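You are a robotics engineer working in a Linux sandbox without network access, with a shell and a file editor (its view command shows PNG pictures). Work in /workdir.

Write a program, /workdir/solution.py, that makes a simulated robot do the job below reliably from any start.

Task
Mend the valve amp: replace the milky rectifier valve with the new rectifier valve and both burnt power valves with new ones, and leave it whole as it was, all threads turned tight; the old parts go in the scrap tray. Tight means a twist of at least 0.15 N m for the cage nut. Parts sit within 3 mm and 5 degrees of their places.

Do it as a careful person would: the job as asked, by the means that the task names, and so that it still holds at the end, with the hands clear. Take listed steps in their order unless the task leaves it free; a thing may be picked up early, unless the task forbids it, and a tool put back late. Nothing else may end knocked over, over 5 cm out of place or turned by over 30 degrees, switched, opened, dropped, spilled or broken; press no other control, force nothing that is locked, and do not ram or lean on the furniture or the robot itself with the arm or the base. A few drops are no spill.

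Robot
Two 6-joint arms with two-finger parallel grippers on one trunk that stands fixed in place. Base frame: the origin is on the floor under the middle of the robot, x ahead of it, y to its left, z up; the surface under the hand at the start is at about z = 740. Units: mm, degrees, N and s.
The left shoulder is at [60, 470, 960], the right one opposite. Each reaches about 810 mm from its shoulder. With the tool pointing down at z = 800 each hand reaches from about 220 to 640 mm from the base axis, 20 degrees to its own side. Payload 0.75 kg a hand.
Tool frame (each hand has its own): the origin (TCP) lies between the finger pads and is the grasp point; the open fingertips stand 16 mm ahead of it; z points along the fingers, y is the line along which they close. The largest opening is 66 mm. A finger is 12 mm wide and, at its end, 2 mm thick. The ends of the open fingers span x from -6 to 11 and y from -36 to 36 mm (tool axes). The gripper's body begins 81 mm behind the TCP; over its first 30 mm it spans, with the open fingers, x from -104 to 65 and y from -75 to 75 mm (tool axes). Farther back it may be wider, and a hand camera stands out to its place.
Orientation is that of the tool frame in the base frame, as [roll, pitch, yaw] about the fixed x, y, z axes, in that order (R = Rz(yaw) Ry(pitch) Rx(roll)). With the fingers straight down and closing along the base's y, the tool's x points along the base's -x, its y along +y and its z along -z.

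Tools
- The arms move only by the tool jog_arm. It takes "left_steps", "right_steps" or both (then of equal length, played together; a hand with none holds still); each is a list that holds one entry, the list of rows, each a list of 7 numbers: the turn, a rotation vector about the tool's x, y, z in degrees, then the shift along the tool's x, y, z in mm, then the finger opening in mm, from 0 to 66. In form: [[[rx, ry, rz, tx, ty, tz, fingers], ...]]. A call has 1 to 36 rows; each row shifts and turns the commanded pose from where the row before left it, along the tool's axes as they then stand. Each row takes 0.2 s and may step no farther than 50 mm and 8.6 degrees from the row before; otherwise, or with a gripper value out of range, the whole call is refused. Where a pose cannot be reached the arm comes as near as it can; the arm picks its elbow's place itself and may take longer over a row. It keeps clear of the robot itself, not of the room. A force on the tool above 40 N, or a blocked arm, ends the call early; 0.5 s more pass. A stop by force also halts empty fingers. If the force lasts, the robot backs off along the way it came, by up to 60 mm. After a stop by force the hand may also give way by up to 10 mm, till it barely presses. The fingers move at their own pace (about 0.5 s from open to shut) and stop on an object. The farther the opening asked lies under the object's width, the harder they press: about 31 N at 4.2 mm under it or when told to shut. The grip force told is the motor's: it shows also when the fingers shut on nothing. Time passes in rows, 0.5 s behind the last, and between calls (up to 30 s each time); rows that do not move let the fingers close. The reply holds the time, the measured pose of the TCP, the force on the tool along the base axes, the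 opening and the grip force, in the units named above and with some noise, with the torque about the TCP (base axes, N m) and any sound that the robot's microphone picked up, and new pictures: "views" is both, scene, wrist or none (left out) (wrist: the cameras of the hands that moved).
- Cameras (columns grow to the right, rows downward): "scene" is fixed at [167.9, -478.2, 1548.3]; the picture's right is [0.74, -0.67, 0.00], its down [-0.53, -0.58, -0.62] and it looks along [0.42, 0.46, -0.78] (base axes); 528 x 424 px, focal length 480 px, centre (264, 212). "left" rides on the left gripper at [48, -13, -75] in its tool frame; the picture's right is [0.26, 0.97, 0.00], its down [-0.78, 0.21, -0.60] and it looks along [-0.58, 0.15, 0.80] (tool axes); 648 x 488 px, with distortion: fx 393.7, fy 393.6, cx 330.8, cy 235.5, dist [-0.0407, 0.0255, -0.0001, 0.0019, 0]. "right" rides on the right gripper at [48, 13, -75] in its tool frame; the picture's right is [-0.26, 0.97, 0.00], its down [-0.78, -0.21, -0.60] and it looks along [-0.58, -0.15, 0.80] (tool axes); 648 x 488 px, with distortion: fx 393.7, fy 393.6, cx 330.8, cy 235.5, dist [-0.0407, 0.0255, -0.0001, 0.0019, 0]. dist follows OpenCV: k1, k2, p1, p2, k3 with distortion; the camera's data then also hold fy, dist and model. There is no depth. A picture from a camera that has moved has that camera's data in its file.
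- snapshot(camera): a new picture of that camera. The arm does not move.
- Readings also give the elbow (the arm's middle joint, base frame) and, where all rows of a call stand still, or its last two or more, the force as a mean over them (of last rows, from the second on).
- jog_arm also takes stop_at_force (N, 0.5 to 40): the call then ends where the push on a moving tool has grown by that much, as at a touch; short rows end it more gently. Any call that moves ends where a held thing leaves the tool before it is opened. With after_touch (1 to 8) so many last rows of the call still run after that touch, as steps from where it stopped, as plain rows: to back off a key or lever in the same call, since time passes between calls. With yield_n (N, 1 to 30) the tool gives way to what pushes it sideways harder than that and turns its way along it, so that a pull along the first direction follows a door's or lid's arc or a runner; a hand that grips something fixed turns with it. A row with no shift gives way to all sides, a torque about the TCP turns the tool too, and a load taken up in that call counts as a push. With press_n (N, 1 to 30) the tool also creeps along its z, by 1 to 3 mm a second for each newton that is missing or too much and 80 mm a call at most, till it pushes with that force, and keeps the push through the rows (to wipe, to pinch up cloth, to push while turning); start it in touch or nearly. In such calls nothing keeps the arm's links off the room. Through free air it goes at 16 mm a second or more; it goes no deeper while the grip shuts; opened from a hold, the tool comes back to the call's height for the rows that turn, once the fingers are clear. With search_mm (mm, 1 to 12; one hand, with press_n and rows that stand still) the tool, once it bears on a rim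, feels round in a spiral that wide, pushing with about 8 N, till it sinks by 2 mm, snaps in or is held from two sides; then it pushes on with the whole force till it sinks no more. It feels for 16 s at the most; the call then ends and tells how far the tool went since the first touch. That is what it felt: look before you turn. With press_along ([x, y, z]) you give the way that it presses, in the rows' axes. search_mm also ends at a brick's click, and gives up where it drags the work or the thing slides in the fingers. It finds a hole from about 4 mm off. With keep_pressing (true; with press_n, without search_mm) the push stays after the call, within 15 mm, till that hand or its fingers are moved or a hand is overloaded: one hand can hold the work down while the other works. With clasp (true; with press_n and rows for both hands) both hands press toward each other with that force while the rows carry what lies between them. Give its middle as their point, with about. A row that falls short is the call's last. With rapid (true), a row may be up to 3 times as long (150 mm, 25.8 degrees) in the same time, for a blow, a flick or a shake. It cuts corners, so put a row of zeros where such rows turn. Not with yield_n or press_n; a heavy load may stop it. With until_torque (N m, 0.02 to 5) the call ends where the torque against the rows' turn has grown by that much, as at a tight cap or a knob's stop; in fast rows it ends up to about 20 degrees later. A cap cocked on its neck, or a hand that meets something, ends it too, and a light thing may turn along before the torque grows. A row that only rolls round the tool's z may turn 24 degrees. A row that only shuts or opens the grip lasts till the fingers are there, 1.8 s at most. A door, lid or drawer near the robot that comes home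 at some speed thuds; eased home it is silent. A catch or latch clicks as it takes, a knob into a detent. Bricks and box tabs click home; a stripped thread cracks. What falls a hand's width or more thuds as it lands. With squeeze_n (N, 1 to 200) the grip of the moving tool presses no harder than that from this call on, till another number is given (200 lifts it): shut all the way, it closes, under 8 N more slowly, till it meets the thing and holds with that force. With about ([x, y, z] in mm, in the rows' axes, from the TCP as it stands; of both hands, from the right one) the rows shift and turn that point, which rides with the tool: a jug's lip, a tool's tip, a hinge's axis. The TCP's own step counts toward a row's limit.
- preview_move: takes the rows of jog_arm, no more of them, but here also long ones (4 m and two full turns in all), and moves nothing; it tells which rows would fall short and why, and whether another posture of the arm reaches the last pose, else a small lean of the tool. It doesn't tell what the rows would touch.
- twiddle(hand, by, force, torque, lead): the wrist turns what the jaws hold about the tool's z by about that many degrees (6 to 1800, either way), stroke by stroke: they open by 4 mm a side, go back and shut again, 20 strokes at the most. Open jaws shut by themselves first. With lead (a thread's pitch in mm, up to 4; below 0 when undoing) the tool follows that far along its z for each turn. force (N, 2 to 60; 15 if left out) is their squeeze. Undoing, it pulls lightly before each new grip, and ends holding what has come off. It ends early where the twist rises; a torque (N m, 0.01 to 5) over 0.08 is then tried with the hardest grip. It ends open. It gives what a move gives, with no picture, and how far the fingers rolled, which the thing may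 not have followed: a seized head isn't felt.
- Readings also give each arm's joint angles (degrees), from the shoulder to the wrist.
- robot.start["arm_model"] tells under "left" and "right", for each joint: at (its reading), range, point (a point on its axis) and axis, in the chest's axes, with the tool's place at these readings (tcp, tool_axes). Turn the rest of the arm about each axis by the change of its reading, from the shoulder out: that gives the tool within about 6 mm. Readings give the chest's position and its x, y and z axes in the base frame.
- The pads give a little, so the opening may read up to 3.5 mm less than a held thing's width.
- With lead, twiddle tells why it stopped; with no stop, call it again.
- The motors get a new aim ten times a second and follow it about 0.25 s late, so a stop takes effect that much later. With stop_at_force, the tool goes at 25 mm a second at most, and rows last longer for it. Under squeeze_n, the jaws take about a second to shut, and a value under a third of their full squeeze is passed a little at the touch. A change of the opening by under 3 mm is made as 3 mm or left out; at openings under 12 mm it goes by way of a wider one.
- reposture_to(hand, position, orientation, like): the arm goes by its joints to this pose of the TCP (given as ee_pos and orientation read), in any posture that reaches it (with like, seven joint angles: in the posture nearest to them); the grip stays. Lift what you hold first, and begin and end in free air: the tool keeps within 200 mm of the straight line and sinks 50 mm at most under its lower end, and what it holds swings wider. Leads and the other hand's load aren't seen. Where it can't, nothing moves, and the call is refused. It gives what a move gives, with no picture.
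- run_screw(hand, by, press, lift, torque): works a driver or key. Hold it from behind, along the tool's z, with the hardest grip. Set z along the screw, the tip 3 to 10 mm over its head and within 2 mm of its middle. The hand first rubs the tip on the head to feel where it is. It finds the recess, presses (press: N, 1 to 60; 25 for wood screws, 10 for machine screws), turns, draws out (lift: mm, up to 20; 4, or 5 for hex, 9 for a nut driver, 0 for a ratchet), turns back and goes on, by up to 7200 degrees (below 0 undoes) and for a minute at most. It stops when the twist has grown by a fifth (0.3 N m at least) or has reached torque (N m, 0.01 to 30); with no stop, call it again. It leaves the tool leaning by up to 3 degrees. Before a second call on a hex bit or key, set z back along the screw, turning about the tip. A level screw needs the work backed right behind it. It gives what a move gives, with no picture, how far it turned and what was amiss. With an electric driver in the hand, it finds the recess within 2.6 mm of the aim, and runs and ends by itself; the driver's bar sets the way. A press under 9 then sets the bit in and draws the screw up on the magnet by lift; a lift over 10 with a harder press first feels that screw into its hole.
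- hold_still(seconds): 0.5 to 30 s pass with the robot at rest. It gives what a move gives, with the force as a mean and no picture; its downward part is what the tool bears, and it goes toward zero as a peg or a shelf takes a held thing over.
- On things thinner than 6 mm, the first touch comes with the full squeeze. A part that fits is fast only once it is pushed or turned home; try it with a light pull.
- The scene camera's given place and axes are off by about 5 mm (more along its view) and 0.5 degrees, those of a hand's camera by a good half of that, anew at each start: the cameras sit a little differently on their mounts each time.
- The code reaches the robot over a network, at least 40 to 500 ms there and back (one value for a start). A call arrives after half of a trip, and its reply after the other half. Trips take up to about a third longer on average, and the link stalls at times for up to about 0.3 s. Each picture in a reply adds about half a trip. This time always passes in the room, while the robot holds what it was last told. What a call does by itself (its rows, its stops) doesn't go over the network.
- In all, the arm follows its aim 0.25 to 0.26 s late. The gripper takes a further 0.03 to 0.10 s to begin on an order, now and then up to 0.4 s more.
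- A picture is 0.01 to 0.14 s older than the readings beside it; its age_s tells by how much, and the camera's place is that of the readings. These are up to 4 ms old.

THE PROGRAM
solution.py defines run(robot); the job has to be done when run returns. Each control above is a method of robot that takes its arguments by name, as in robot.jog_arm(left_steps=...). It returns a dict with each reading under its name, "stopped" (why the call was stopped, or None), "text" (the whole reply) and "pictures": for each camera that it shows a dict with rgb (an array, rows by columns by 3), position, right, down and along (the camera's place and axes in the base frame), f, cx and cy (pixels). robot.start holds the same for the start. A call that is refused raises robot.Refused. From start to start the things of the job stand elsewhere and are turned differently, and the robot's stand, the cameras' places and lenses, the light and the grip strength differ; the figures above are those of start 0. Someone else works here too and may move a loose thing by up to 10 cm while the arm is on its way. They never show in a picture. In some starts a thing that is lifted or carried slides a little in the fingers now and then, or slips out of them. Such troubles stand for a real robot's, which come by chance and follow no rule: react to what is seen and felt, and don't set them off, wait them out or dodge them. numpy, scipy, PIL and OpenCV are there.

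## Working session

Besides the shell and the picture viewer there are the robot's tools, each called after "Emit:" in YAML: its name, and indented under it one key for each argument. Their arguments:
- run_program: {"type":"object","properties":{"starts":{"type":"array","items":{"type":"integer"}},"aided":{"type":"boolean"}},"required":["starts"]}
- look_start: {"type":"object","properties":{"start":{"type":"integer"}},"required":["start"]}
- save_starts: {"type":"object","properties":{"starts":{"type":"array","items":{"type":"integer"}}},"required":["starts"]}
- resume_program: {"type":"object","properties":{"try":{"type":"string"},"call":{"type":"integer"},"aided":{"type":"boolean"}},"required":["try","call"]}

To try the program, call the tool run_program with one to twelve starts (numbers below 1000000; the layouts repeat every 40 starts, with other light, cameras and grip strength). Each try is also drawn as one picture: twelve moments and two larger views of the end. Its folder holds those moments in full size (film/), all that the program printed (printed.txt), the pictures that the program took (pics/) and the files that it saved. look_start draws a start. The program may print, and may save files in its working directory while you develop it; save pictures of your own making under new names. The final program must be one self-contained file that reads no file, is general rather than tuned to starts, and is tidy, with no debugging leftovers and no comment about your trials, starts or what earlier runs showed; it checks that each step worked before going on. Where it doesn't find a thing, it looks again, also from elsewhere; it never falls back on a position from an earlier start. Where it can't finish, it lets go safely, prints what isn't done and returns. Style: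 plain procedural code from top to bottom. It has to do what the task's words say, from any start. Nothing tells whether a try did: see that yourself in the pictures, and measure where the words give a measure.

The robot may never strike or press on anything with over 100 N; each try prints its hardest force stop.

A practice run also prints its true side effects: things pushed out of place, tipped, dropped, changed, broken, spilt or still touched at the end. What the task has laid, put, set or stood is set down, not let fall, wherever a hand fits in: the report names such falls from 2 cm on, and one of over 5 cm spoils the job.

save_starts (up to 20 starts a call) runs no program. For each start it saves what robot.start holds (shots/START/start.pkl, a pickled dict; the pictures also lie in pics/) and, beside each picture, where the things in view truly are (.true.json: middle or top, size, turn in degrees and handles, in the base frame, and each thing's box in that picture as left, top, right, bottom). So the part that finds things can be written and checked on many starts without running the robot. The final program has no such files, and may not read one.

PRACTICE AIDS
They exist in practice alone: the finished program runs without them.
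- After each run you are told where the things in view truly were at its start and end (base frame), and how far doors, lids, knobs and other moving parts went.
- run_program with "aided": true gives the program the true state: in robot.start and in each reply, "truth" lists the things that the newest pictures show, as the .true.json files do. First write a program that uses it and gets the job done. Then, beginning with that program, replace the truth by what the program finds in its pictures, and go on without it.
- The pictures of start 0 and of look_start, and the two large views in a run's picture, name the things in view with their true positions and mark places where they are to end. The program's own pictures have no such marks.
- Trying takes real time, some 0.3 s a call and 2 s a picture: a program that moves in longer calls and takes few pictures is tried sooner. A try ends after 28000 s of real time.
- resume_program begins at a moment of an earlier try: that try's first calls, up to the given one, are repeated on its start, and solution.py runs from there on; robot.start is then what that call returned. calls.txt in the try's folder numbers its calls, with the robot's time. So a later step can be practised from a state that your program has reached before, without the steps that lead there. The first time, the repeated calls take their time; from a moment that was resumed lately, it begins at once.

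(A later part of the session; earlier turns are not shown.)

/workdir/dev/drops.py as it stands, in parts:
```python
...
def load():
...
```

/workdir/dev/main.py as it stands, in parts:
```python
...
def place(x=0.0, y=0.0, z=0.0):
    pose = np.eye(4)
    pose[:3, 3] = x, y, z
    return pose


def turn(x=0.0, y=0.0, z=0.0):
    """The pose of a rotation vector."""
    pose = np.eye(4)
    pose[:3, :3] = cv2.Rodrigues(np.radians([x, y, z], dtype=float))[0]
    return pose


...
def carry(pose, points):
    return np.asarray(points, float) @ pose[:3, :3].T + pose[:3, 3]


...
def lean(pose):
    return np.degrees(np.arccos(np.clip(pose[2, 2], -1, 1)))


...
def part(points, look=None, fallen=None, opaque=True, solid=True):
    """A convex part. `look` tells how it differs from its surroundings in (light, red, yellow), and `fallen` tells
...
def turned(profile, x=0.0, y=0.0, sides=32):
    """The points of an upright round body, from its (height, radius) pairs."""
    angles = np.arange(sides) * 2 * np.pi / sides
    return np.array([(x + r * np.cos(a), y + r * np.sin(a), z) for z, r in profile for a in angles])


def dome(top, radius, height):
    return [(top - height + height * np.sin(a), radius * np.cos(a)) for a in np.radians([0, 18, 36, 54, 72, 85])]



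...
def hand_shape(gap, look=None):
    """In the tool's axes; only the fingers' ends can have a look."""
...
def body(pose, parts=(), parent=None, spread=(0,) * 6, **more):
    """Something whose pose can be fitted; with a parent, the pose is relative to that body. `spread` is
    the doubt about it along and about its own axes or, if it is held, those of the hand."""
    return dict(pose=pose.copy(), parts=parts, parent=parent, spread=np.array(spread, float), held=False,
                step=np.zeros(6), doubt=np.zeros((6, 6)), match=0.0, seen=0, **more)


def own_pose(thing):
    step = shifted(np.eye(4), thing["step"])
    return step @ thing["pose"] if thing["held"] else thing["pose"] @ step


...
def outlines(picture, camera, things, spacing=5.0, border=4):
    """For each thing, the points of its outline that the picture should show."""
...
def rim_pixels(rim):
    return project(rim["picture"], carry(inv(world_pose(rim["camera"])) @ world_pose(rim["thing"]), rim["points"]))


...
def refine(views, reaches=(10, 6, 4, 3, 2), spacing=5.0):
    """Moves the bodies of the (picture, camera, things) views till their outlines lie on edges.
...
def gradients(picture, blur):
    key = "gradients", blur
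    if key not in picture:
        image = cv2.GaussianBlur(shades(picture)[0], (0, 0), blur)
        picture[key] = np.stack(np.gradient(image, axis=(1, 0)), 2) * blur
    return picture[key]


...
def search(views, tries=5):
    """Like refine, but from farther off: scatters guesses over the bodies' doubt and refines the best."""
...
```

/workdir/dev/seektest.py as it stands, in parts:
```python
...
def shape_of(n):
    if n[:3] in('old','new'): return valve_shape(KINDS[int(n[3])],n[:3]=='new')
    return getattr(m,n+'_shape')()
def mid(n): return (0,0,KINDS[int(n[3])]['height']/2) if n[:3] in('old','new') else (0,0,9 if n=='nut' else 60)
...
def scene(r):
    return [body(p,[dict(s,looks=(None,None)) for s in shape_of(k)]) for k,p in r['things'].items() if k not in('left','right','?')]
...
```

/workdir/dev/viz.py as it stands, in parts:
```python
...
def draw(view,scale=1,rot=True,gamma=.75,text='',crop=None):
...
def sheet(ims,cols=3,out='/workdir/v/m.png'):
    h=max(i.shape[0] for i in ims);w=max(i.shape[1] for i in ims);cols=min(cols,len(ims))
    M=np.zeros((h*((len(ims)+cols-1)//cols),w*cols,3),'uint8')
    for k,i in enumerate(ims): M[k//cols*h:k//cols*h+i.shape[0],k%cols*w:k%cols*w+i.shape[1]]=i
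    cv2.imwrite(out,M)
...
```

```bash
cd /workdir && grep -E "^\[(3[0-9][0-9]|40[0-9]|41[0-9]) " runs/038_start73/trace.txt | grep -v truth | cut -c1-230 | sed -n 1,150p
```

```text
[300 825s] push<pull r 7  [277.6 -52.6 866.1] F [ 0.4  0.7 -4.1] Tz -0.03 gap 13.5  
[301 827s] push<pull r 7  [277.8 -52.2 869.7] F [ 0.6  1.4 -4.5] Tz -0.06 gap 13.5  
[302 830s] push<pull r 7  [277.7 -52.2 871.7] F [ 0.9  1.4 -4.9] Tz -0.07 gap 13.5  
[303 832s] push<pull r 7  [277.5 -52.4 874.6] F [-0.1  0.6 -4.6] Tz -0.04 gap 13.5  
[304 834s] push<pull r 7  [277.6 -52.5 877.3] F [ 0.1  0.5 -4.6] Tz -0.05 gap 13.5  
[305 837s] move<lift r 8  [277.1 -53.1 891.8] F [-0.3  0.1 -2.6] Tz -0.02 gap 13.5  
[306 843s] travel<put_cage_on r 23  [ 500.2  -54.4 1024.1] F [-4.1 -1.7 -4.5] Tz -0.07 gap 13.5  
[307 847s] travel<put_cage_on l 16  [ 344.8   70.5 1010.9] F [ 0.7 -1.2 -0.1] Tz 0.0 gap 65.9  
[309 847s] LOOK put_cage_on ok amp 0.88/234 r[-1.6 -1.3  0.3  0.2  0.  -0.2] l[ 0.4  0.1  0.3 -0.2 -0.   0. ] cage 0.67/292 d[-1.3  0.7 -0.4  0.2  0.5  0. ] 4.1s
[310 852s] move<put_cage_on r 6  [ 499.6  -56.8 1013.6] F [ 1.5  1.8 -2.5] Tz 0.05 gap 13.5  
[311 854s] move<put_cage_on r 6  [ 499.3  -56.  1016.1] F [-0.2  1.1 -2.3] Tz -0.02 gap 13.5  
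[313 854s] LOOK put_cage_on ok amp 0.88/223 r[ 0.8 -0.3  0.   0.2  0.   0. ] l[-0.3  0.1 -0.7  0.1 -0.1 -0. ] cage 0.70/294 d[-0.3  0.1  0.  -0.   0.2 -0. ] 3.5s
[314 859s] move<put_cage_on r 10  [498.3 -56.5 979.3] F [-0.3  0.6 -1.5] Tz 0.09 gap 13.5  
[315 862s] move<mate r 9  [498.2 -56.3 946. ] F [-2.  -1.2 -1.9] Tz -0.04 gap 13.5  
[317 862s] LOOK mate ok amp 0.89/234 r[ 0.7  0.5  1.2 -0.2  0.1  0. ] l[-0.3 -0.3 -0.3 -0.  -0.1 -0. ] cage 0.72/274 d[ 0.5  0.4  0.1  0.4 -0.3  0.1] 3.7s
[318 866s] move<mate r 7  [500.  -55.6 938.7] F [ 1.8  0.8 -2.1] Tz 0.03 gap 13.5  
[319 868s] move<mate r 6  [497.7 -57.  933.8] F [-1.6 -0.5 -2.4] Tz -0.01 gap 13.5  
[320 870s] move<mate r 6  [498.6 -56.5 934.6] F [ 1.9  0.7 -1.7] Tz 0.04 gap 13.5  
[322 870s] LOOK mate ok amp 0.93/227 r[ 1.2  0.9 -0.1  0.1 -0.  -0.1] l[-0.3  0.2 -0.7  0.1 -0.  -0. ] cage 0.79/264 d[ 0.6  0.5  1.  -0.2 -0.1  0.1] 3.1s
[323 875s] push<mate r 8  [498.7 -56.8 922.6] F [-0.2 -0.2 -0.6] Tz -0.06 gap 13.5  
[324 877s] lower<put_cage_on r 5  [499.6 -56.1 916.6] F [ 0.5 -0.1 -0.4] Tz 0.07 gap 13.5  
[325 879s] lower<put_cage_on r 4  [499.5 -56.  915.2] F [ 1.  -0.6  2.3] Tz 0.15 gap 13.5  
[326 881s] lower<put_cage_on r 5  [499.8 -55.6 915.1] F [-2.6 -2.8  3.8] Tz 0.09 gap 13.5  
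[327 883s] set_grip<let_go r 4  [501.1 -54.9 918. ] F [-2.8 -1.2 -0.7] Tz -0.05 gap 29.5  
[328 886s] move<release r 11  [500.7 -86.1 975.1] F [ 0.8  0.1 -0.1] Tz -0.05 gap 29.5  
[329 888s] set_grip<release r 4  [500.7 -86.2 975.4] F [-0.1  0.1 -0.4] Tz -0.09 gap 66.0  
[331 888s] LOOK is_home ok amp 0.89/280 r[ 0.4 -0.1 -0.3  0.   0.   0.1] l[-0.1  0.1 -0.8  0.1 -0.1 -0. ] cage 0.83/226 d[ 1.1  0.7 -1.8  0.3 -0.1 -0.2] 3.7s
[331 888s] HOME cage False [ 1.1  0.7 -1.8  0.3 -0.1 -0.2]
[331 888s] Trouble: the cage isn't down on the amp.
[331 888s] checkpoint t331
[332 888s] RECOVER
[333 892s] hold_still r 0 {'seconds': 0.5} [500.8 -86.7 975.8] F [ 0.2  0.5 -0.7] Tz -0.07 gap 66.0  
[334 894s] hold_still r 0 {'seconds': 0.5} [500.8 -86.7 976. ] F [ 0.2  0.5 -0.5] Tz -0.04 gap 66.0  
[335 898s] travel<park l 16  [ 320.7  291.4 1026.3] F [ 0.5 -1.4  0.8] Tz 0.0 gap 65.9  
[336 901s] travel<approach r 10  [500.5 -98.6 969.5] F [ 0.1 -0.2 -0.4] Tz -0.03 gap 66.0  
[337 901s] LOOK sight ok amp 0.68/115 r[ 0.5 -0.   0.2 -0.  -0.   0. ] cage 0.78/121 d[-0.1 -0.1  0.   0.  -0.  -0. ] 1.5s
[338 905s] move<approach r 7  [499. -78. 940.] F [-0.4  0.1 -1. ] Tz 0.05 gap 66.0  
[339 905s] LOOK sight ok amp 0.77/95 r[ 0.7 -0.2  0.5 -0.  -0.2 -0.1] cage 0.78/162 d[ 0.  -0.1  0.1 -0.  -0.  -0. ] 1.8s
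[340 908s] set_grip<approach r 4  [499.  -77.8 940.4] F [2.8 1.4 0.6] Tz 0.09 gap 30.9  
[341 910s] move<approach r 9  [500.  -52.4 915.3] F [-1.7 -1.1 -0.7] Tz 0.03 gap 30.9  
[342 912s] set_grip<lift r 4  [500.1 -52.4 915.4] F [ 1.2  1.  -0.2] Tz 0.0 gap 13.5  
[343 915s] push<pull r 7  [501.4 -51.5 919.3] F [-1.5 -1.8 -4.5] Tz 0.07 gap 13.5  
[344 917s] push<pull r 7  [501.4 -51.6 920.5] F [ 6.1  3.1 -2.9] Tz 0.09 gap 13.5  
[345 920s] push<pull r 7  [502.  -51.2 925.3] F [-0.8 -1.  -4.7] Tz 0.03 gap 13.5  
[346 922s] push<pull r 7  [501.7 -51.3 927.4] F [ 2.6  1.4 -4.7] Tz -0.03 gap 13.5  
[347 924s] push<pull r 7  [502.1 -49.4 934.7] F [ 0.8  0.6 -4.7] Tz -0.05 gap 13.5  
[348 927s] move<lift r 8  [502.5 -49.6 947.6] F [ 2.9  1.9 -2.3] Tz 0.0 gap 13.5  
[349 930s] travel<put_cage_on r 11  [ 500.   -54.4 1029.8] F [-1.1 -1.7 -2.3] Tz 0.0 gap 13.5  
[350 934s] travel<put_cage_on l 16  [ 344.7   70.3 1015.2] F [ 1.5 -1.9  0.8] Tz -0.01 gap 65.9  
[352 934s] LOOK put_cage_on ok amp 0.88/225 r[-1.4 -0.9 -1.6  0.2  0.1  0.1] l[-0.  -0.3  0.1 -0.1  0.   0. ] cage 0.66/299 d[-1.4 -2.6 -0.9 -1.1  0.6  0.4] 3.2s
[353 939s] move<put_cage_on r 6  [ 499.3  -52.3 1016.1] F [ 5.7  3.7 -1.1] Tz 0.04 gap 13.5  
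[355 939s] LOOK put_cage_on ok amp 0.88/217 r[ 0.8 -0.1  0.   0.   0.   0.1] l[ 0.2 -0.  -0.3  0.  -0.1  0. ] cage 0.66/299 d[-0.1 -0.3 -0.1 -0.1  0.1  0. ] 3.3s
[356 944s] move<put_cage_on r 9  [498.8 -52.6 980. ] F [ 3.   2.3 -1.4] Tz 0.07 gap 13.5  
[357 946s] move<mate r 9  [497.5 -53.5 945.7] F [-3.7 -2.3 -3.2] Tz -0.06 gap 13.5  
[359 946s] LOOK mate ok amp 0.90/255 r[ 1.6  1.7  0.4 -0.1  0.1 -0.1] l[-0.2 -0.1 -0.3  0.  -0.1  0. ] cage 0.74/283 d[ 0.9  1.8  1.5  0.3 -0.3  0.1] 3.5s
[360 951s] move<mate r 7  [500.7 -54.5 937.5] F [ 0.7 -0.1 -2.6] Tz 0.07 gap 13.5  
[361 953s] move<mate r 6  [498.9 -54.  934.8] F [-1.6 -1.8 -2.8] Tz 0.0 gap 13.5  
[363 953s] LOOK mate ok amp 0.91/243 r[ 0.9 -0.1 -0.1  0.   0.  -0.1] l[-0.2  0.  -0.4  0.  -0.   0. ] cage 0.77/277 d[-0.1  0.6  0.   0.1  0.1  0.1] 3.4s
[364 958s] push<mate r 8  [499.  -53.2 924.6] F [-0.5  0.3 -0.5] Tz -0.01 gap 13.5  
[365 960s] lower<put_cage_on r 5  [499.8 -52.8 915.9] F [ 0.1  0.  -0.7] Tz 0.09 gap 13.5  
[366 962s] lower<put_cage_on r 4  [500.3 -52.1 915.4] F [-0.5 -1.1  0.9] Tz 0.18 gap 13.5  
[367 964s] lower<put_cage_on r 5  [500.5 -52.1 915.3] F [-2.9 -3.   4.7] Tz 0.12 gap 13.5  
[368 966s] set_grip<let_go r 4  [502.3 -51.5 917.1] F [-2.  -1.5 -0.6] Tz -0.07 gap 29.5  
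[369 969s] move<release r 11  [503.2 -80.  978.5] F [ 2.3  1.7 -0.2] Tz -0.04 gap 29.5  
[370 971s] set_grip<release r 4  [503.1 -80.2 978.4] F [2.7 1.8 0.1] Tz -0.03 gap 66.0  
[372 971s] LOOK is_home ok amp 0.86/299 r[ 0.3 -0.1  0.4  0.  -0.1  0.2] l[-0.1  0.1 -0.8  0.  -0.1  0. ] cage 0.83/238 d[ 1.6  0.8 -1.7  0.2 -0.1 -0. ] 5.0s
[372 971s] HOME cage False [ 1.6  0.8 -1.7  0.2 -0.1 -0. ]
[372 971s] Trouble: the cage isn't down on the amp.
[372 971s] checkpoint t372
[373 971s] RECOVER
[374 975s] hold_still r 0 {'seconds': 0.5} [502.9 -80.5 978.5] F [ 1.7  1.6 -0.1] Tz 0.0 gap 66.0  
[375 976s] hold_still r 0 {'seconds': 0.5} [502.9 -80.4 978.2] F [ 1.8  0.9 -0.3] Tz -0.01 gap 66.0  
[376 981s] travel<park l 16  [ 320.1  293.1 1022.3] F [-1.   0.1 -0.4] Tz 0.05 gap 65.9  
[377 984s] travel<approach r 9  [499.7 -97.3 966.3] F [-2.7 -0.9 -1.4] Tz -0.08 gap 66.0  
[378 984s] LOOK sight ok amp 0.64/121 r[ 0.2 -0.2  0.1  0.1 -0.   0.1] cage 0.78/130 d[-0.  -0.1 -0.  -0.  -0.  -0. ] 1.3s
[379 987s] move<approach r 7  [501.3 -75.8 943.5] F [ 0.8 -0.4  0.4] Tz 0.03 gap 66.0  
[380 987s] LOOK sight ok amp 0.81/99 r[ 0.7  0.1  0.1 -0.  -0.1 -0.1] cage 0.74/158 d[ 0.1 -0.   0.1 -0.1 -0.  -0. ] 1.5s
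[381 990s] set_grip<approach r 4  [501.3 -75.8 943.6] F [1.6 0.8 0.2] Tz 0.04 gap 30.9  
[382 993s] move<approach r 9  [501.6 -54.8 914.1] F [-0.3 -0.1 -0.7] Tz 0.01 gap 30.9  
[383 995s] move<approach r 6  [501.9 -54.1 914.3] F [ 1.3  0.5 -0.6] Tz 0.04 gap 30.9  
[384 997s] set_grip<lift r 4  [501.9 -54.  914.4] F [1.  0.5 0. ] Tz -0.02 gap 13.5  
[385 999s] push<pull r 7  [502.  -53.5 916.4] F [ 1.3  0.2 -3.3] Tz 0.17 gap 13.5  
[386 1002s] push<pull r 7  [502.5 -52.8 920.2] F [ 0.1 -0.6 -4.7] Tz -0.08 gap 13.5  
[387 1004s] push<pull r 7  [502.5 -52.7 922.7] F [ 1.7  0.3 -4.5] Tz -0.02 gap 13.5  
[388 1006s] push<pull r 7  [502.9 -52.3 926.6] F [-1.4 -1.5 -5.2] Tz 0.0 gap 13.5  
[389 1009s] push<pull r 7  [503.1 -52.1 932.1] F [ 2.6  1.3 -3.9] Tz -0.04 gap 13.5  
[390 1011s] move<lift r 8  [502.2 -52.6 944.5] F [-2.  -1.5 -4.2] Tz -0.04 gap 13.5  
[391 1014s] travel<put_cage_on r 11  [ 499.8  -56.  1028. ] F [-4.  -2.1 -4.4] Tz -0.05 gap 13.5  
[392 1019s] travel<put_cage_on l 16  [ 345.9   70.7 1015.1] F [ 1.4 -0.8  0.3] Tz -0.03 gap 65.9  
[394 1019s] LOOK put_cage_on ok amp 0.87/231 r[-1.5 -1.5 -1.8  0.2  0.1  0.1] l[ 0.1 -0.   0.1 -0.1 -0.   0. ] cage 0.66/298 d[-1.7 -3.8 -0.8 -1.6  0.7  0.2] 3.1s
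[395 1023s] move<put_cage_on r 6  [ 500.2  -54.3 1015.9] F [-0.2  0.1 -2.8] Tz 0.01 gap 13.5  
[397 1023s] LOOK put_cage_on ok amp 0.88/217 r[ 0.3 -0.4  0.   0.1  0.   0.1] l[ 0.1 -0.2 -0.3  0.  -0.1  0. ] cage 0.64/299 d[-0.1 -0.2 -0.  -0.1  0.1 -0. ] 3.2s
[398 1028s] move<put_cage_on r 10  [499.1 -54.3 979.5] F [-3.5 -2.2 -4. ] Tz -0.08 gap 13.5  
[399 1031s] move<mate r 9  [498.9 -54.1 943.2] F [ 2.9  2.4 -2.2] Tz 0.07 gap 13.5  
[401 1031s] LOOK mate ok amp 0.90/255 r[ 1.1  1.   0.6 -0.3  0.2  0. ] l[-0.4 -0.2 -0.5  0.  -0.1  0. ] cage 0.71/278 d[0.3 1.7 1.6 0.3 0.1 0.1] 3.7s
[402 1036s] move<mate r 6  [498.9 -54.5 935.5] F [-3.4 -3.  -3. ] Tz -0.04 gap 13.5  
[403 1038s] move<mate r 6  [498.4 -54.  933.1] F [ 0.9  0.6 -2. ] Tz -0.01 gap 13.5  
[404 1040s] move<mate r 6  [498.2 -54.9 932. ] F [-3.  -1.8 -3.4] Tz -0.05 gap 13.5  
[405 1042s] move<mate r 6  [499.4 -54.6 934.8] F [ 0.7  0.2 -1.8] Tz 0.09 gap 13.5  
[406 1044s] move<mate r 6  [498.7 -55.1 932.5] F [-1.1 -1.2 -2.5] Tz 0.01 gap 13.5  
[408 1044s] LOOK mate ok amp 0.89/241 r[ 0.6  0.  -0.   0.1 -0.   0. ] l[-0.4 -0.2 -0.8  0.1 -0.2 -0. ] cage 0.77/272 d[-0.2  0.7  0.2  0.2  0.2 -0. ] 3.3s
[409 1049s] push<mate r 8  [497.8 -55.7 922.5] F [-0.6  0.5 -0.6] Tz -0.07 gap 13.5  
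[410 1051s] lower<put_cage_on r 5  [499.1 -54.8 915.2] F [-0.6 -0.3  0.2] Tz 0.18 gap 13.5  
[411 1053s] lower<put_cage_on r 4  [499.3 -54.5 914.9] F [-1.8 -1.1  2.1] Tz 0.1 gap 13.5  
[412 1055s] lower<put_cage_on r 5  [499.8 -54.2 914.6] F [ 0.5 -2.1  5.1] Tz 0.19 gap 13.5  
[413 1057s] set_grip<let_go r 4  [500.  -54.  914.9] F [ 0.1 -0.1 -0.7] Tz 0.04 gap 29.5  
[414 1060s] move<release r 11  [499.7 -83.1 975.8] F [-0.9  0.3 -0.8] Tz -0.09 gap 29.5  
[415 1062s] set_grip<release r 4  [499.7 -83.2 976.2] F [-0.  0. -1.] Tz -0.07 gap 66.0  
[417 1062s] LOOK is_home ok amp 0.88/299 r[0.4 0.3 0.2 0.1 0.  0. ] l[-0.3  0.  -0.6  0.  -0.1 -0. ] cage 0.77/241 d[ 1.   0.5 -1.  -0.  -0.2 -0.2] 3.0s
[417 1062s] HOME cage True [ 1.   0.5 -1.  -0.  -0.2 -0.2]
[417 1062s] checkpoint s9
[418 1068s] travel<park l 16  [ 320.5  290.3 1024.4] F [-0.5 -1.  -0.4] Tz 0.03 gap 65.9  
[419 1074s] travel<approach r 23  [ 362.6 -129.2  835.6] F [-0.6 -0.8 -0.9] Tz 0.03 gap 66.0  
```

```bash
cd /workdir && cat dev/truefit.py; cat dev/viz.py | head -60; sed -n 1,60p dev/unwrap.py; python3 dev/drops.py | cut -c1-170
```

```text
import sys,time,pickle; sys.path.insert(0,'/workdir/dev')
from seektest import *
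out={}; ims=[]
for r in drops.load():
    n=r['name']; t=r['t']; known=scene(r); best=None
    if t['tilt']<20: st=[turn(z=t['yaw']+90)]
    elif t['tilt']>170: st=[turn(y=180)]
    elif n=='cage': st=[turn(z=t['yaw']+a)@turn(y=90) for a in (0,90,180,270)]
    else: st=[turn(z=t['yaw']+a)@turn(y=t['tilt']) for a in (90,-90,60,-60,120,-120)]
    for s in st:
        thing=body(r['W']@place(*t['centre'])@s@inv(place(*mid(n))),shape_of(n),spread=(2,2,2,4,4,4*(n=='cage')))
        views=[(v['picture'],body(v['camera']),[thing,body(v['hand'],hand_shape(v['gap']))]+known) for v in r['views']][:3]
        sc=search(views,3)
        if best is None or sc>best[0]: best=(sc,thing,views)
    sc,thing,views=best; P=inv(r['W'])@own_pose(thing); out[r['file']]=own_pose(thing)
    print(r['file'],n,len(views),'err',carry(P,mid(n))-t['centre'],'tilt',round(lean(P)),t['tilt'],f"{thing['match']:.2f}/{thing['seen']}",flush=True)
    if t['tilt']>20:
        for v in views[:2]: ims.append(viz.draw(v,2,text=r['file'][9:-4],crop=(carry(own_pose(thing),mid(n)),220)))
pickle.dump(out,open('/workdir/dev/truefit.pkl','wb')); viz.sheet(ims,9)
import main as m, cv2, numpy as np
from data import load_run, load_pic, rgb, rundir
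def draw(view,scale=1,rot=True,gamma=.75,text='',crop=None):
    pic,cam,things=view
    im=((pic['rgb'][...,::-1]/255.)**gamma*255).astype('uint8')
    im=cv2.resize(im,None,fx=scale,fy=scale,interpolation=cv2.INTER_CUBIC)
    for rim in m.outlines(pic,cam,things,4.0 if scale<2 else 3.):
        m.find_edges(rim,2); ok=rim['clear']*(abs(m.misfit(rim))<1.2)>.3
        for p,o in zip(m.rim_pixels(rim),ok):
            cv2.circle(im,tuple(int(a) for a in np.rint(((p+.5)*scale-.5)*16)),16,(0,255,0) if o else (255,0,255),-1,cv2.LINE_AA,4)
    if crop is not None:
        c=m.project(pic,m.carry(m.inv(m.world_pose(cam)),np.array(crop[0],float)))*scale; w=crop[1]
        im=cv2.getRectSubPix(im,(w,w),(float(round(c[0])),float(round(c[1]))))
    if rot and 'dist' in pic: im=im[::-1,::-1].copy()
    cv2.putText(im,text,(4,14),0,.5,(0,255,255),1,cv2.LINE_AA)
    return im
def sheet(ims,cols=3,out='/workdir/v/m.png'):
    h=max(i.shape[0] for i in ims);w=max(i.shape[1] for i in ims);cols=min(cols,len(ims))
    M=np.zeros((h*((len(ims)+cols-1)//cols),w*cols,3),'uint8')
    for k,i in enumerate(ims): M[k//cols*h:k//cols*h+i.shape[0],k%cols*w:k%cols*w+i.shape[1]]=i
    cv2.imwrite(out,M)
def pic_of(r,h):
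    p=dict(r['pictures'][h]); 
    if 'rgb' not in p: p['rgb']=rgb(p)
    return p
def read(r,h):
    P=m.place(*r[h+'_ee_pos']); P[:3,:3]=m.Rotation.from_euler('xyz',r[h+'_orientation'],degrees=True).as_matrix(); return P
def fitdims(make,dims,names,rounds=(4,3,2,2),sig=3.):
    """make(dims) sets the parts of all bodies and returns the views; fits named dims and all free poses"""
    for reach in rounds:
        views=make(dims); free=m.moving_parts(views)
        rims=[r for v in views for r in m.outlines(*v,4.)]
        for r in rims: m.find_edges(r,reach)
        # which part and which weights each point belongs to
        for r in rims:
            own=[]
            for P in r['points']: own.append(None)
            A=np.concatenate([s['points'][s['ends'][:,0]] for s in r['thing']['parts']]);B=np.concatenate([s['points'][s['ends'][:,1]] for s in r['thing']['parts']])
            off=np.cumsum([0]+[len(s['points']) for s in r['thing']['parts']])
            E=np.concatenate([s['ends']+o for s,o in zip(r['thing']['parts'],off)])
            D=B-A;L=(D*D).sum(1)+1e-12
            t=np.clip(((r['points'][:,None]-A)*D).sum(2)/L,0,1)
            d=np.linalg.norm(r['points'][:,None]-A-t[...,None]*D,axis=2);k=d.argmin(1)
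            r['ij']=E[k];r['t']=t[np.arange(len(k)),k][:,None]
        def setpts():
            for r in rims:
                P=np.concatenate([s['points'] for s in r['thing']['parts']])
                r['points']=P[r['ij'][:,0]]*(1-r['t'])+P[r['ij'][:,1]]*r['t']
        meas=lambda: np.concatenate([m.misfit(r) for r in rims])
        e=meas(); cols=[]
        offs=np.cumsum([0]+[len(r['points']) for r in rims])
        def dep(t,b):
            while t is not None:
                if t is b: return True
                t=t['parent']
            return False
        for b,a in free:
            b['step'][a]+=.01; c=np.zeros(len(e))
            for r,o,o2 in zip(rims,offs,offs[1:]):
                if dep(r['camera'],b) or dep(r['thing'],b): c[o:o2]=(m.misfit(r)-e[o:o2])*b['spread'][a]/.01
import sys,time,pickle; sys.path.insert(0,'/workdir/dev')
from seektest import *
T=pickle.load(open('/workdir/dev/truefit.pkl','rb'))
def unwrap(v,P,H):
    eye=v['camera'][:3,3]; a=P[:3,2]; c=carry(P,(0,0,H/2)); n=np.cross(a,c-eye); n/=norm(n)
    zz,rr=np.meshgrid(np.arange(-15,105,.5),np.arange(-30,30.1,.5))
    pts=P[:3,3]+zz[...,None]*a+rr[...,None]*n
    px=project(v['picture'],carry(inv(v['camera']),pts)).astype('float32')
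    ok=(px>0).all() and (px<(647,487)).all()
    return cv2.remap(v['picture']['rgb'],px,None,cv2.INTER_LINEAR) if ok else None, np.degrees(np.arccos(a@(eye-c)/norm(eye-c)))
ims=[]; out={}
for r in drops.load():
    n=r['name']; t=r['t']; out[r['file']]=T[r['file']]
    if n[:3] not in('old','new') or t['tilt']<20: continue
    H=KINDS[int(n[3])]['height']; P0=inv(r['W'])@T[r['file']]; h0=np.degrees(np.arctan2(P0[1,2],P0[0,2])); best=None
    for h in h0+np.arange(-30,31,1.5):
        P=r['W']@place(*t['centre'])@turn(z=h)@turn(y=t['tilt'])@place(z=-H/2); sc=0
        for v in r['views']:
            u,ang=unwrap(v,P,H)
            if u is None: continue
            u=u.astype(float); tot=u.sum(2)+40; w=(u[...,0]-u[...,2])/tot+(0.25*np.log(tot) if n!='old0' else 0)
            for z0,z1 in ((60,90),(110,170)): sc+=np.abs(w[np.r_[20:28,93:101],z0:z1].mean()-w[np.r_[37:46,75:84],z0:z1].mean())
        if best is None or sc>best[0]: best=(sc,P,h)
    P=out[r['file']]=best[1]
    for v in r['views']:
        u,ang=unwrap(v,P,H)
        if u is not None and n!='old0':
            u=u.astype(float); tot=u.sum(2)+15; w=np.clip((u[...,0]-u[...,2])/tot*700+30,0,255)
            im=np.concatenate([((u[...,::-1]/255)**.8*255),np.dstack([w]*3)]).astype('uint8')
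            for y in (-14,14): im[60+2*y,::6]=(0,255,0); im[181+2*y,::6]=(0,255,0)
            cv2.putText(im,f"{r['file'][9:-4]} {ang:.0f}",(2,12),0,.45,(0,255,255)); ims.append((n[:3],ang,im))
pickle.dump(out,open('/workdir/dev/truefit2.pkl','wb')); viz.sheet([i[2] for i in sorted(ims,key=lambda i:i[:2])],8)
036_start13/drop_8.pkl cage from [503. -49. 900.] -> ([503.0, -54.0, 861.0], -92.0, 3) 1 d 5 [] 2
036_start14/drop_8.pkl cage from [342.   9. 832.] -> ([301.0, -11.0, 800.0], -90.0, 0) 1 d 46 [] 3
036_start15/drop_8.pkl cage from [275. -50. 830.] -> ([279.0, -38.0, 800.0], -89.0, 0) 1 d 13 [] 4
036_start16/drop_8.pkl cage from [438.  -8. 879.] -> ([290.0, 40.0, 769.0], -86.0, 90) 1 d 156 [] 2
036_start17/drop_8.pkl cage from [270. -48. 828.] -> ([262.0, -55.0, 800.0], -92.0, 0) 1 d 11 [] 4
036_start2/drop_8.pkl cage from [400. -31. 921.] -> ([360.0, -34.0, 800.0], -90.0, 0) 1 d 40 [] 3
036_start3/drop_8.pkl cage from [313. -33. 916.] -> ([265.0, -46.0, 800.0], -90.0, 0) 1 d 50 [] 4
036_start4/drop_8.pkl cage from [501. -53. 909.] -> ([279.0, -118.0, 769.0], -69.0, 90) 1 d 231 [] 2
036_start13/drop_7.pkl new2 from [ 484. -204.  838.] -> ([483.0, -302.0, 767.0], 48.0, 115) 1 d 98 [] 3
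036_start14/drop_5.pkl new0 from [503.   7. 873.] -> ([563.0, -37.0, 811.0], -158.0, 92) 1 d 75 [] 1
036_start14/drop_6.pkl new1 from [ 528. -193.  841.] -> ([480.0, -223.0, 755.0], -99.0, 94) 1 d 57 [] 3
036_start14/drop_7.pkl new2 from [ 456. -281.  837.] -> ([509.0, -268.0, 771.0], -82.0, 93) 1 d 55 [] 4
036_start15/drop_5.pkl new0 from [ 586. -200.  898.] -> ([547.0, -217.0, 757.0], 95.0, 93) 1 d 43 [] 2
036_start15/drop_6.pkl new1 from [ 543. -235.  839.] -> ([539.0, -292.0, 785.0], -82.0, 0) 1 d 57 [] 3
036_start16/drop_5.pkl new0 from [ 598. -272.  868.] -> ([598.0, -269.0, 789.0], -97.0, 0) 1 d 3 [] 2
036_start16/drop_6.pkl new1 from [516. -85. 842.] -> ([552.0, -275.0, 771.0], -175.0, 92) 1 d 193 [] 2
036_start16/drop_7.pkl new2 from [ 504. -108.  837.] -> ([542.0, -110.0, 812.0], -74.0, 97) 1 d 38 [] 2
036_start17/drop_5.pkl new0 from [ 571. -297.  868.] -> ([570.0, -292.0, 789.0], -108.0, 0) 1 d 5 [] 3
036_start17/drop_7.pkl new2 from [ 503. -111.  839.] -> ([532.0, -177.0, 809.0], -135.0, 94) 1 d 72 [] 2
036_start2/drop_6.pkl new1 from [ 508. -216.  842.] -> ([553.0, -248.0, 755.0], 103.0, 94) 1 d 55 [] 3
036_start2/drop_7.pkl new2 from [ 467. -229.  841.] -> ([513.0, -221.0, 755.0], -80.0, 93) 1 d 46 [] 4
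036_start3/drop_6.pkl new1 from [ 505. -136.  842.] -> ([470.0, -219.0, 755.0], -92.0, 94) 1 d 90 [] 3
036_start3/drop_7.pkl new2 from [ 398. -290.  837.] -> ([392.0, -286.0, 785.0], -80.0, 0) 1 d 7 [] 4
036_start4/drop_5.pkl new0 from [ 508. -303.  780.] -> ([506.0, -303.0, 789.0], -88.0, 0) 1 d 2 [] 4
036_start4/drop_6.pkl new1 from [ 448. -306.  839.] -> ([443.0, -305.0, 785.0], -88.0, 0) 1 d 5 [] 4
036_start13/drop_0.pkl nut from [ 501. -172.  840.] -> ([538.0, -148.0, 803.0], -131.0, 180) 1 d 44 [] 3
036_start14/drop_0.pkl nut from [ 374. -109.  811.] -> ([373.0, -109.0, 749.0], -44.0, 0) 1 d 1 [] 4
036_start15/drop_0.pkl nut from [ 400. -119.  949.] -> ([283.0, -317.0, 751.0], 5.0, 90) 1 d 229 [] 3
036_start16/drop_0.pkl nut from [ 505. -171.  843.] -> ([532.0, -149.0, 803.0], 64.0, 180) 1 d 35 [] 3
036_start17/drop_0.pkl nut from [ 507. -170.  943.] -> ([539.0, -148.0, 803.0], -116.0, 180) 1 d 39 [] 3
036_start2/drop_0.pkl nut from [ 428. -129.  951.] -> ([491.0, -162.0, 806.0], -80.0, 0) 1 d 71 [] 3
036_start3/drop_0.pkl nut from [ 502. -171.  888.] -> ([498.0, -173.0, 812.0], 107.0, 0) 1 d 4 [] 3
036_start4/drop_0.pkl nut from [ 371. -109.  865.] -> ([369.0, -107.0, 749.0], 138.0, 0) 1 d 2 [] 4
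036_start13/drop_2.pkl old0 from [546. 108. 829.] -> ([528.0, 39.0, 811.0], 35.0, 92) 1 d 71 [] 2
036_start13/drop_4.pkl old2 from [582. 167. 917.] -> ([611.0, 129.0, 755.0], 99.0, 93) 1 d 48 [] 2
036_start14/drop_2.pkl old0 from [557. 142. 839.] -> ([546.0, 62.0, 811.0], -159.0, 92) 1 d 81 [] 2
036_start14/drop_4.pkl old2 from [547. -14. 863.] -> ([540.0, -87.0, 809.0], -110.0, 92) 1 d 73 [] 1
036_start15/drop_2.pkl old0 from [576. 203. 856.] -> ([653.0, 130.0, 757.0], -65.0, 92) 1 d 106 [] 2
036_start15/drop_3.pkl old1 from [574. 228. 838.] -> ([566.0, 282.0, 759.0], 95.0, 93) 1 d 54 [] 2
036_start15/drop_4.pkl old2 from [573. 195. 913.] -> ([574.0, 236.0, 759.0], -142.0, 92) 1 d 41 [] 2
036_start16/drop_2.pkl old0 from [583. 268. 833.] -> ([562.0, 276.0, 760.0], -71.0, 93) 1 d 22 [] 3
036_start16/drop_3.pkl old1 from [549.  54. 829.] -> ([550.0, -9.0, 809.0], -88.0, 94) 1 d 63 [] 2
036_start16/drop_4.pkl old2 from [582. 171. 907.] -> ([515.0, 121.0, 755.0], 101.0, 94) 1 d 84 [] 2
036_start17/drop_2.pkl old0 from [538.  83. 824.] -> ([474.0, 122.0, 757.0], 97.0, 92) 1 d 75 [] 2
036_start17/drop_4.pkl old2 from [582. 107. 890.] -> ([539.0, 36.0, 809.0], 170.0, 93) 1 d 83 [] 2
036_start2/drop_2.pkl old0 from [583. 234. 870.] -> ([557.0, 121.0, 757.0], 92.0, 93) 1 d 116 [] 2
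036_start2/drop_4.pkl old2 from [ 501. -110.  855.] -> ([538.0, -143.0, 810.0], -138.0, 93) 1 d 50 [] 1
036_start3/drop_2.pkl old0 from [583. 266. 835.] -> ([558.0, 284.0, 760.0], -77.0, 93) 1 d 31 [] 3
036_start3/drop_3.pkl old1 from [547.  47. 859.] -> ([534.0, 47.0, 809.0], 164.0, 92) 1 d 13 [] 1
036_start3/drop_4.pkl old2 from [583. 111. 889.] -> ([522.0, 54.0, 809.0], 177.0, 94) 2 d 84 [] 1
036_start4/drop_2.pkl old0 from [530.  66. 828.] -> ([501.0, 8.0, 842.0], -103.0, 0) 1 d 65 [] 2
036_start4/drop_3.pkl old1 from [531.  14. 819.] -> ([554.0, -15.0, 809.0], -59.0, 93) 1 d 37 [] 1
```

```bash
cd /workdir && cat > dev/tf3.py <<'EOF'
import sys,time,pickle; sys.path.insert(0,'/workdir/dev')
from seektest import *
T=pickle.load(open('/workdir/dev/truefit2.pkl','rb')); ims=[]
for r in drops.load():
    n=r['name']; t=r['t']
    if n[:3] not in sys.argv[1:] or t['tilt']<20: continue
    known=scene(r)
    thing=body(T[r['file']],shape_of(n),spread=(1.5,1.5,1.5,3,3,0))
    views=[(v['picture'],body(v['camera']),[thing,body(v['hand'],hand_shape(v['gap']))]+known) for v in r['views']][:3]
    search(views,3); P=inv(r['W'])@own_pose(thing)
    print(r['file'],n,len(views),'err',carry(P,mid(n))-t['centre'],'tilt',round(lean(P)),t['tilt'],f"{thing['match']:.2f}/{thing['seen']}",flush=True)
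    for v in views[:2]: ims.append(viz.draw(v,2,text=r['file'][9:-4],crop=(carry(own_pose(thing),mid(n)),240)))
viz.sheet(ims,7)
EOF
python3 dev/tf3.py old
```

```text
036_start13/drop_2.pkl old0 2 err [ 0.28  0.16 -0.15] tilt 91 92 0.90/90
036_start13/drop_4.pkl old2 2 err [-0.54  0.45 -0.53] tilt 94 93 0.14/71
036_start14/drop_2.pkl old0 2 err [-0.05  0.08  0.11] tilt 91 92 0.85/92
036_start14/drop_4.pkl old2 1 err [-0.63 -1.58 -0.48] tilt 93 92 0.39/33
036_start15/drop_2.pkl old0 2 err [-0.51  1.67  0.4 ] tilt 92 92 0.67/81
036_start15/drop_3.pkl old1 2 err [ 0.12 -1.58 -0.38] tilt 94 93 0.56/74
036_start15/drop_4.pkl old2 2 err [ 0.32 -0.56  1.12] tilt 91 92 0.46/75
036_start16/drop_2.pkl old0 3 err [-0.77  1.09  1.67] tilt 91 93 0.75/150
036_start16/drop_3.pkl old1 2 err [-0.06  1.25 -0.69] tilt 95 94 0.33/70
036_start16/drop_4.pkl old2 2 err [ 0.46 -0.56  0.95] tilt 93 94 0.30/74
036_start17/drop_2.pkl old0 2 err [0.77 0.55 0.11] tilt 92 92 0.85/101
036_start17/drop_4.pkl old2 2 err [ 0.03  0.09 -0.9 ] tilt 94 93 0.63/82
036_start2/drop_2.pkl old0 2 err [-0.01  1.01 -1.08] tilt 94 93 0.46/81
036_start2/drop_4.pkl old2 1 err [ 0.22  0.3  -0.13] tilt 93 93 0.59/34
036_start3/drop_2.pkl old0 3 err [-1.43 -0.25 -0.49] tilt 94 93 0.65/154
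036_start3/drop_3.pkl old1 1 err [-0.44  0.26 -0.96] tilt 93 92 0.43/43
036_start3/drop_4.pkl old2 1 err [-0.56 -0.12  0.05] tilt 94 94 0.25/44
036_start4/drop_3.pkl old1 1 err [-0.29 -0.05 -0.2 ] tilt 93 93 0.05/44
```

View /workdir/v/m.png

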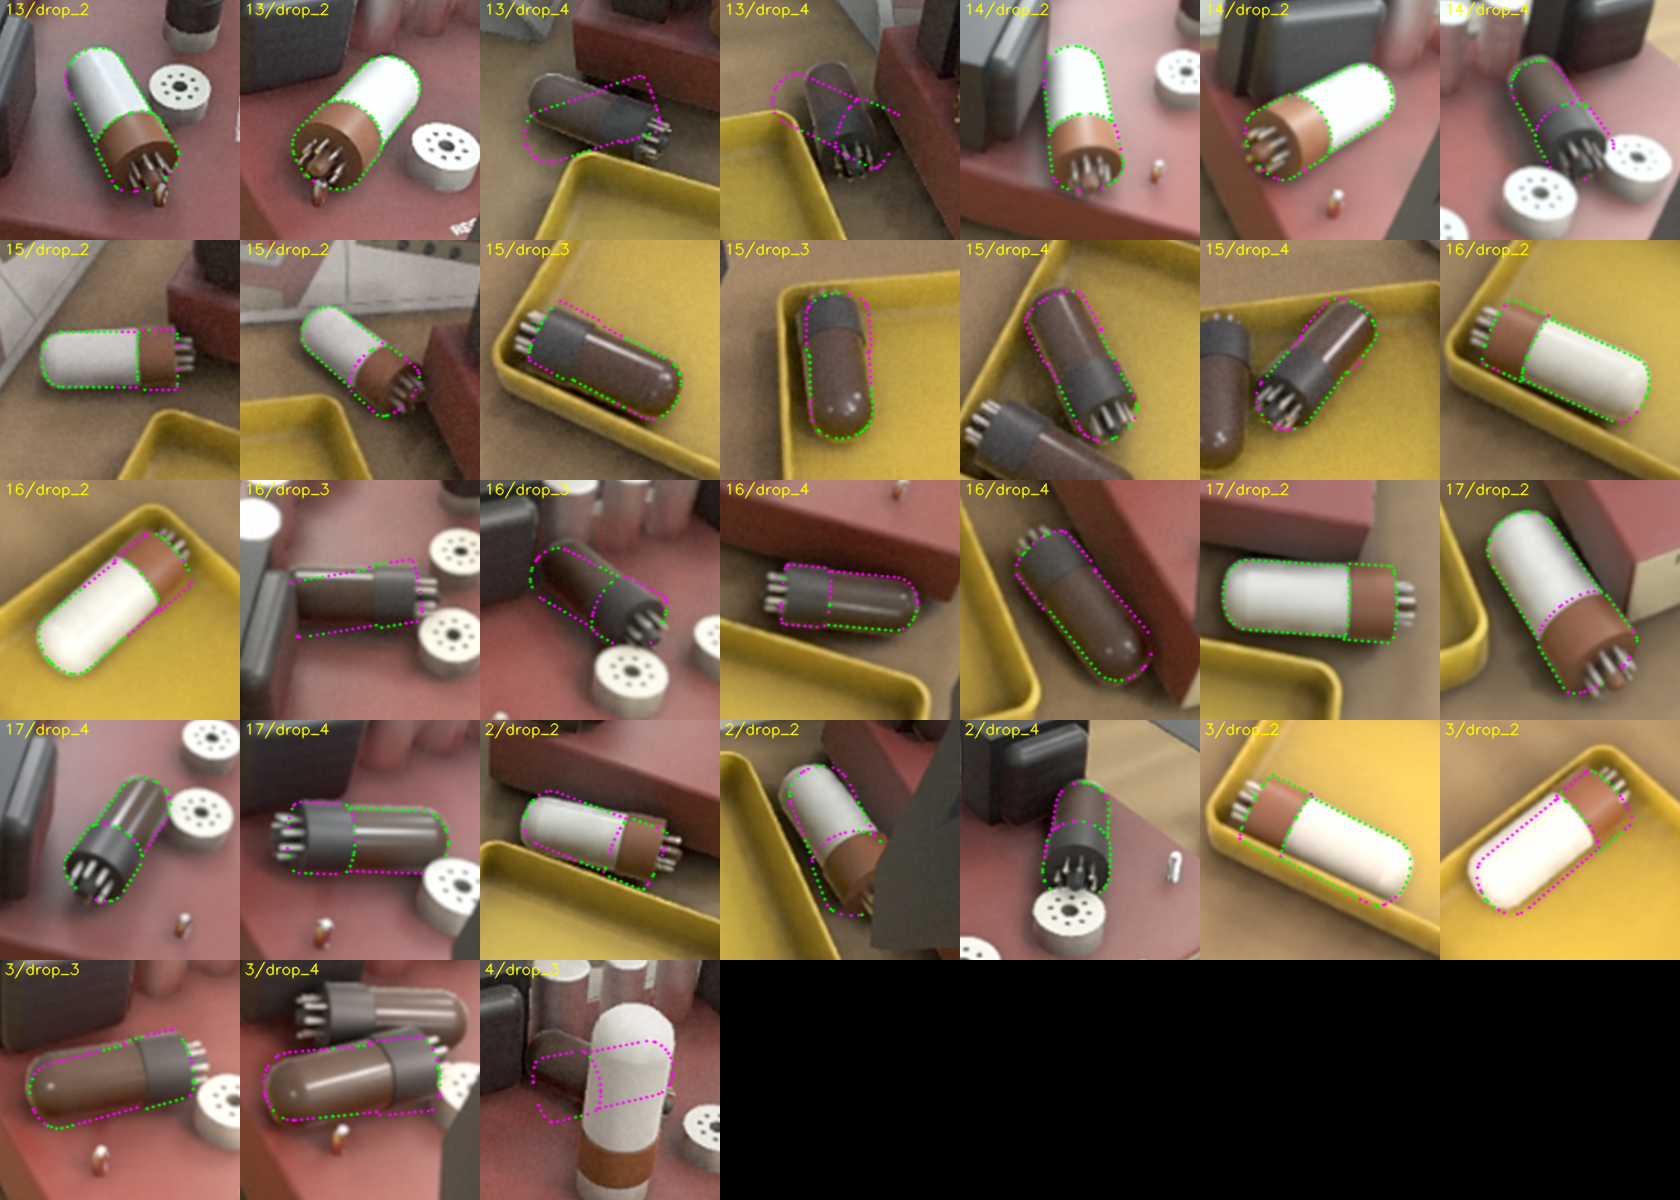

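```bash
cd /workdir && cat > dev/tf4.py <<'EOF'
import sys,time,pickle; sys.path.insert(0,'/workdir/dev')
from seektest import *
T=pickle.load(open('/workdir/dev/truefit2.pkl','rb')); ims=[]; out=dict(T)
def anyshape(n):
    k=KINDS[int(n[3])]; H,g,b,mi=k.values()
    p=[rod(12,33,b,ANY)]
    if n[:3]=='old': p+=[part(turned([(25,g)]+dome(H,g,11)),ANY)]
    else: p+=[part(turned(dome(H,g,11)),ANY),rod(40.4,H-18,7.3,ANY)]
    return p
for r in drops.load():
    n=r['name']; t=r['t']
    if n[:3] not in('old','new') or t['tilt']<20: continue
    known=scene(r); H=KINDS[int(n[3])]['height']
    P0=inv(r['W'])@T[r['file']]; h0=np.degrees(np.arctan2(P0[1,2],P0[0,2])); res=[]
    thing=body(np.eye(4),anyshape(n))
    views=[(v['picture'],body(v['camera']),[thing,body(v['hand'],hand_shape(v['gap']))]+known) for v in r['views']][:3]
    for h in h0+np.arange(-60,61,2):
        thing['pose']=r['W']@place(*t['centre'])@turn(z=h)@turn(y=t['tilt'])@place(z=-H/2)
        sc=0
        for v in views:
            for rim in outlines(*v,4.):
                px=rim_pixels(rim); u,w=np.rint(px).astype(int).T
                G=gradients(rim['picture'],1.2)[w,u]*np.array([1,3,4]); nn=rim['normals']
                a=norm(G[:,0]*nn[:,:1]+G[:,1]*nn[:,1:],axis=1); b=norm(G[:,0]*nn[:,1:]-G[:,1]*nn[:,:1],axis=1)
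                sc+=np.tanh(np.maximum(a-b,0)/.04).sum()
        res.append((sc,h,thing['pose']))
    sc,h,P=max(res,key=lambda x:x[0]); thing['pose']=P; thing['spread']=np.array([.7,.7,.7,1.5,1.5,0]); refine(views,(3,2))
    out[r['file']]=own_pose(thing); print(r['file'],n,round(h-h0),f"{thing['match']:.2f}")
    if n[:3] in sys.argv[1:] and n!='old0':
      for v in views[:2]: ims.append(viz.draw(v,2,text=r['file'][9:-4],crop=(carry(own_pose(thing),mid(n)),220)))
pickle.dump(out,open('/workdir/dev/truefit3.pkl','wb')); viz.sheet(ims,8)
EOF
python3 dev/tf4.py old new
```

```text
036_start13/drop_2.pkl old0 0 0.92
036_start13/drop_4.pkl old2 -48 0.67
036_start13/drop_7.pkl new2 -2 0.58
036_start14/drop_2.pkl old0 -2 0.82
036_start14/drop_4.pkl old2 -6 0.64
036_start14/drop_5.pkl new0 12 0.42
036_start14/drop_6.pkl new1 -6 0.37
036_start14/drop_7.pkl new2 -2 0.65
036_start15/drop_2.pkl old0 10 0.84
036_start15/drop_3.pkl old1 10 0.78
036_start15/drop_4.pkl old2 0 0.63
036_start15/drop_5.pkl new0 -2 0.53
036_start16/drop_2.pkl old0 6 0.60
036_start16/drop_3.pkl old1 -10 0.59
036_start16/drop_4.pkl old2 0 0.74
036_start16/drop_6.pkl new1 -4 0.58
036_start16/drop_7.pkl new2 -2 0.68
036_start17/drop_2.pkl old0 2 0.90
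036_start17/drop_4.pkl old2 2 0.69
036_start17/drop_7.pkl new2 -2 0.66
036_start2/drop_2.pkl old0 12 0.87
036_start2/drop_4.pkl old2 2 0.74
036_start2/drop_6.pkl new1 0 0.69
036_start2/drop_7.pkl new2 0 0.58
036_start3/drop_2.pkl old0 2 0.48
036_start3/drop_3.pkl old1 -6 0.86
036_start3/drop_4.pkl old2 4 0.52
036_start3/drop_6.pkl new1 4 0.40
036_start4/drop_3.pkl old1 -54 0.40
```

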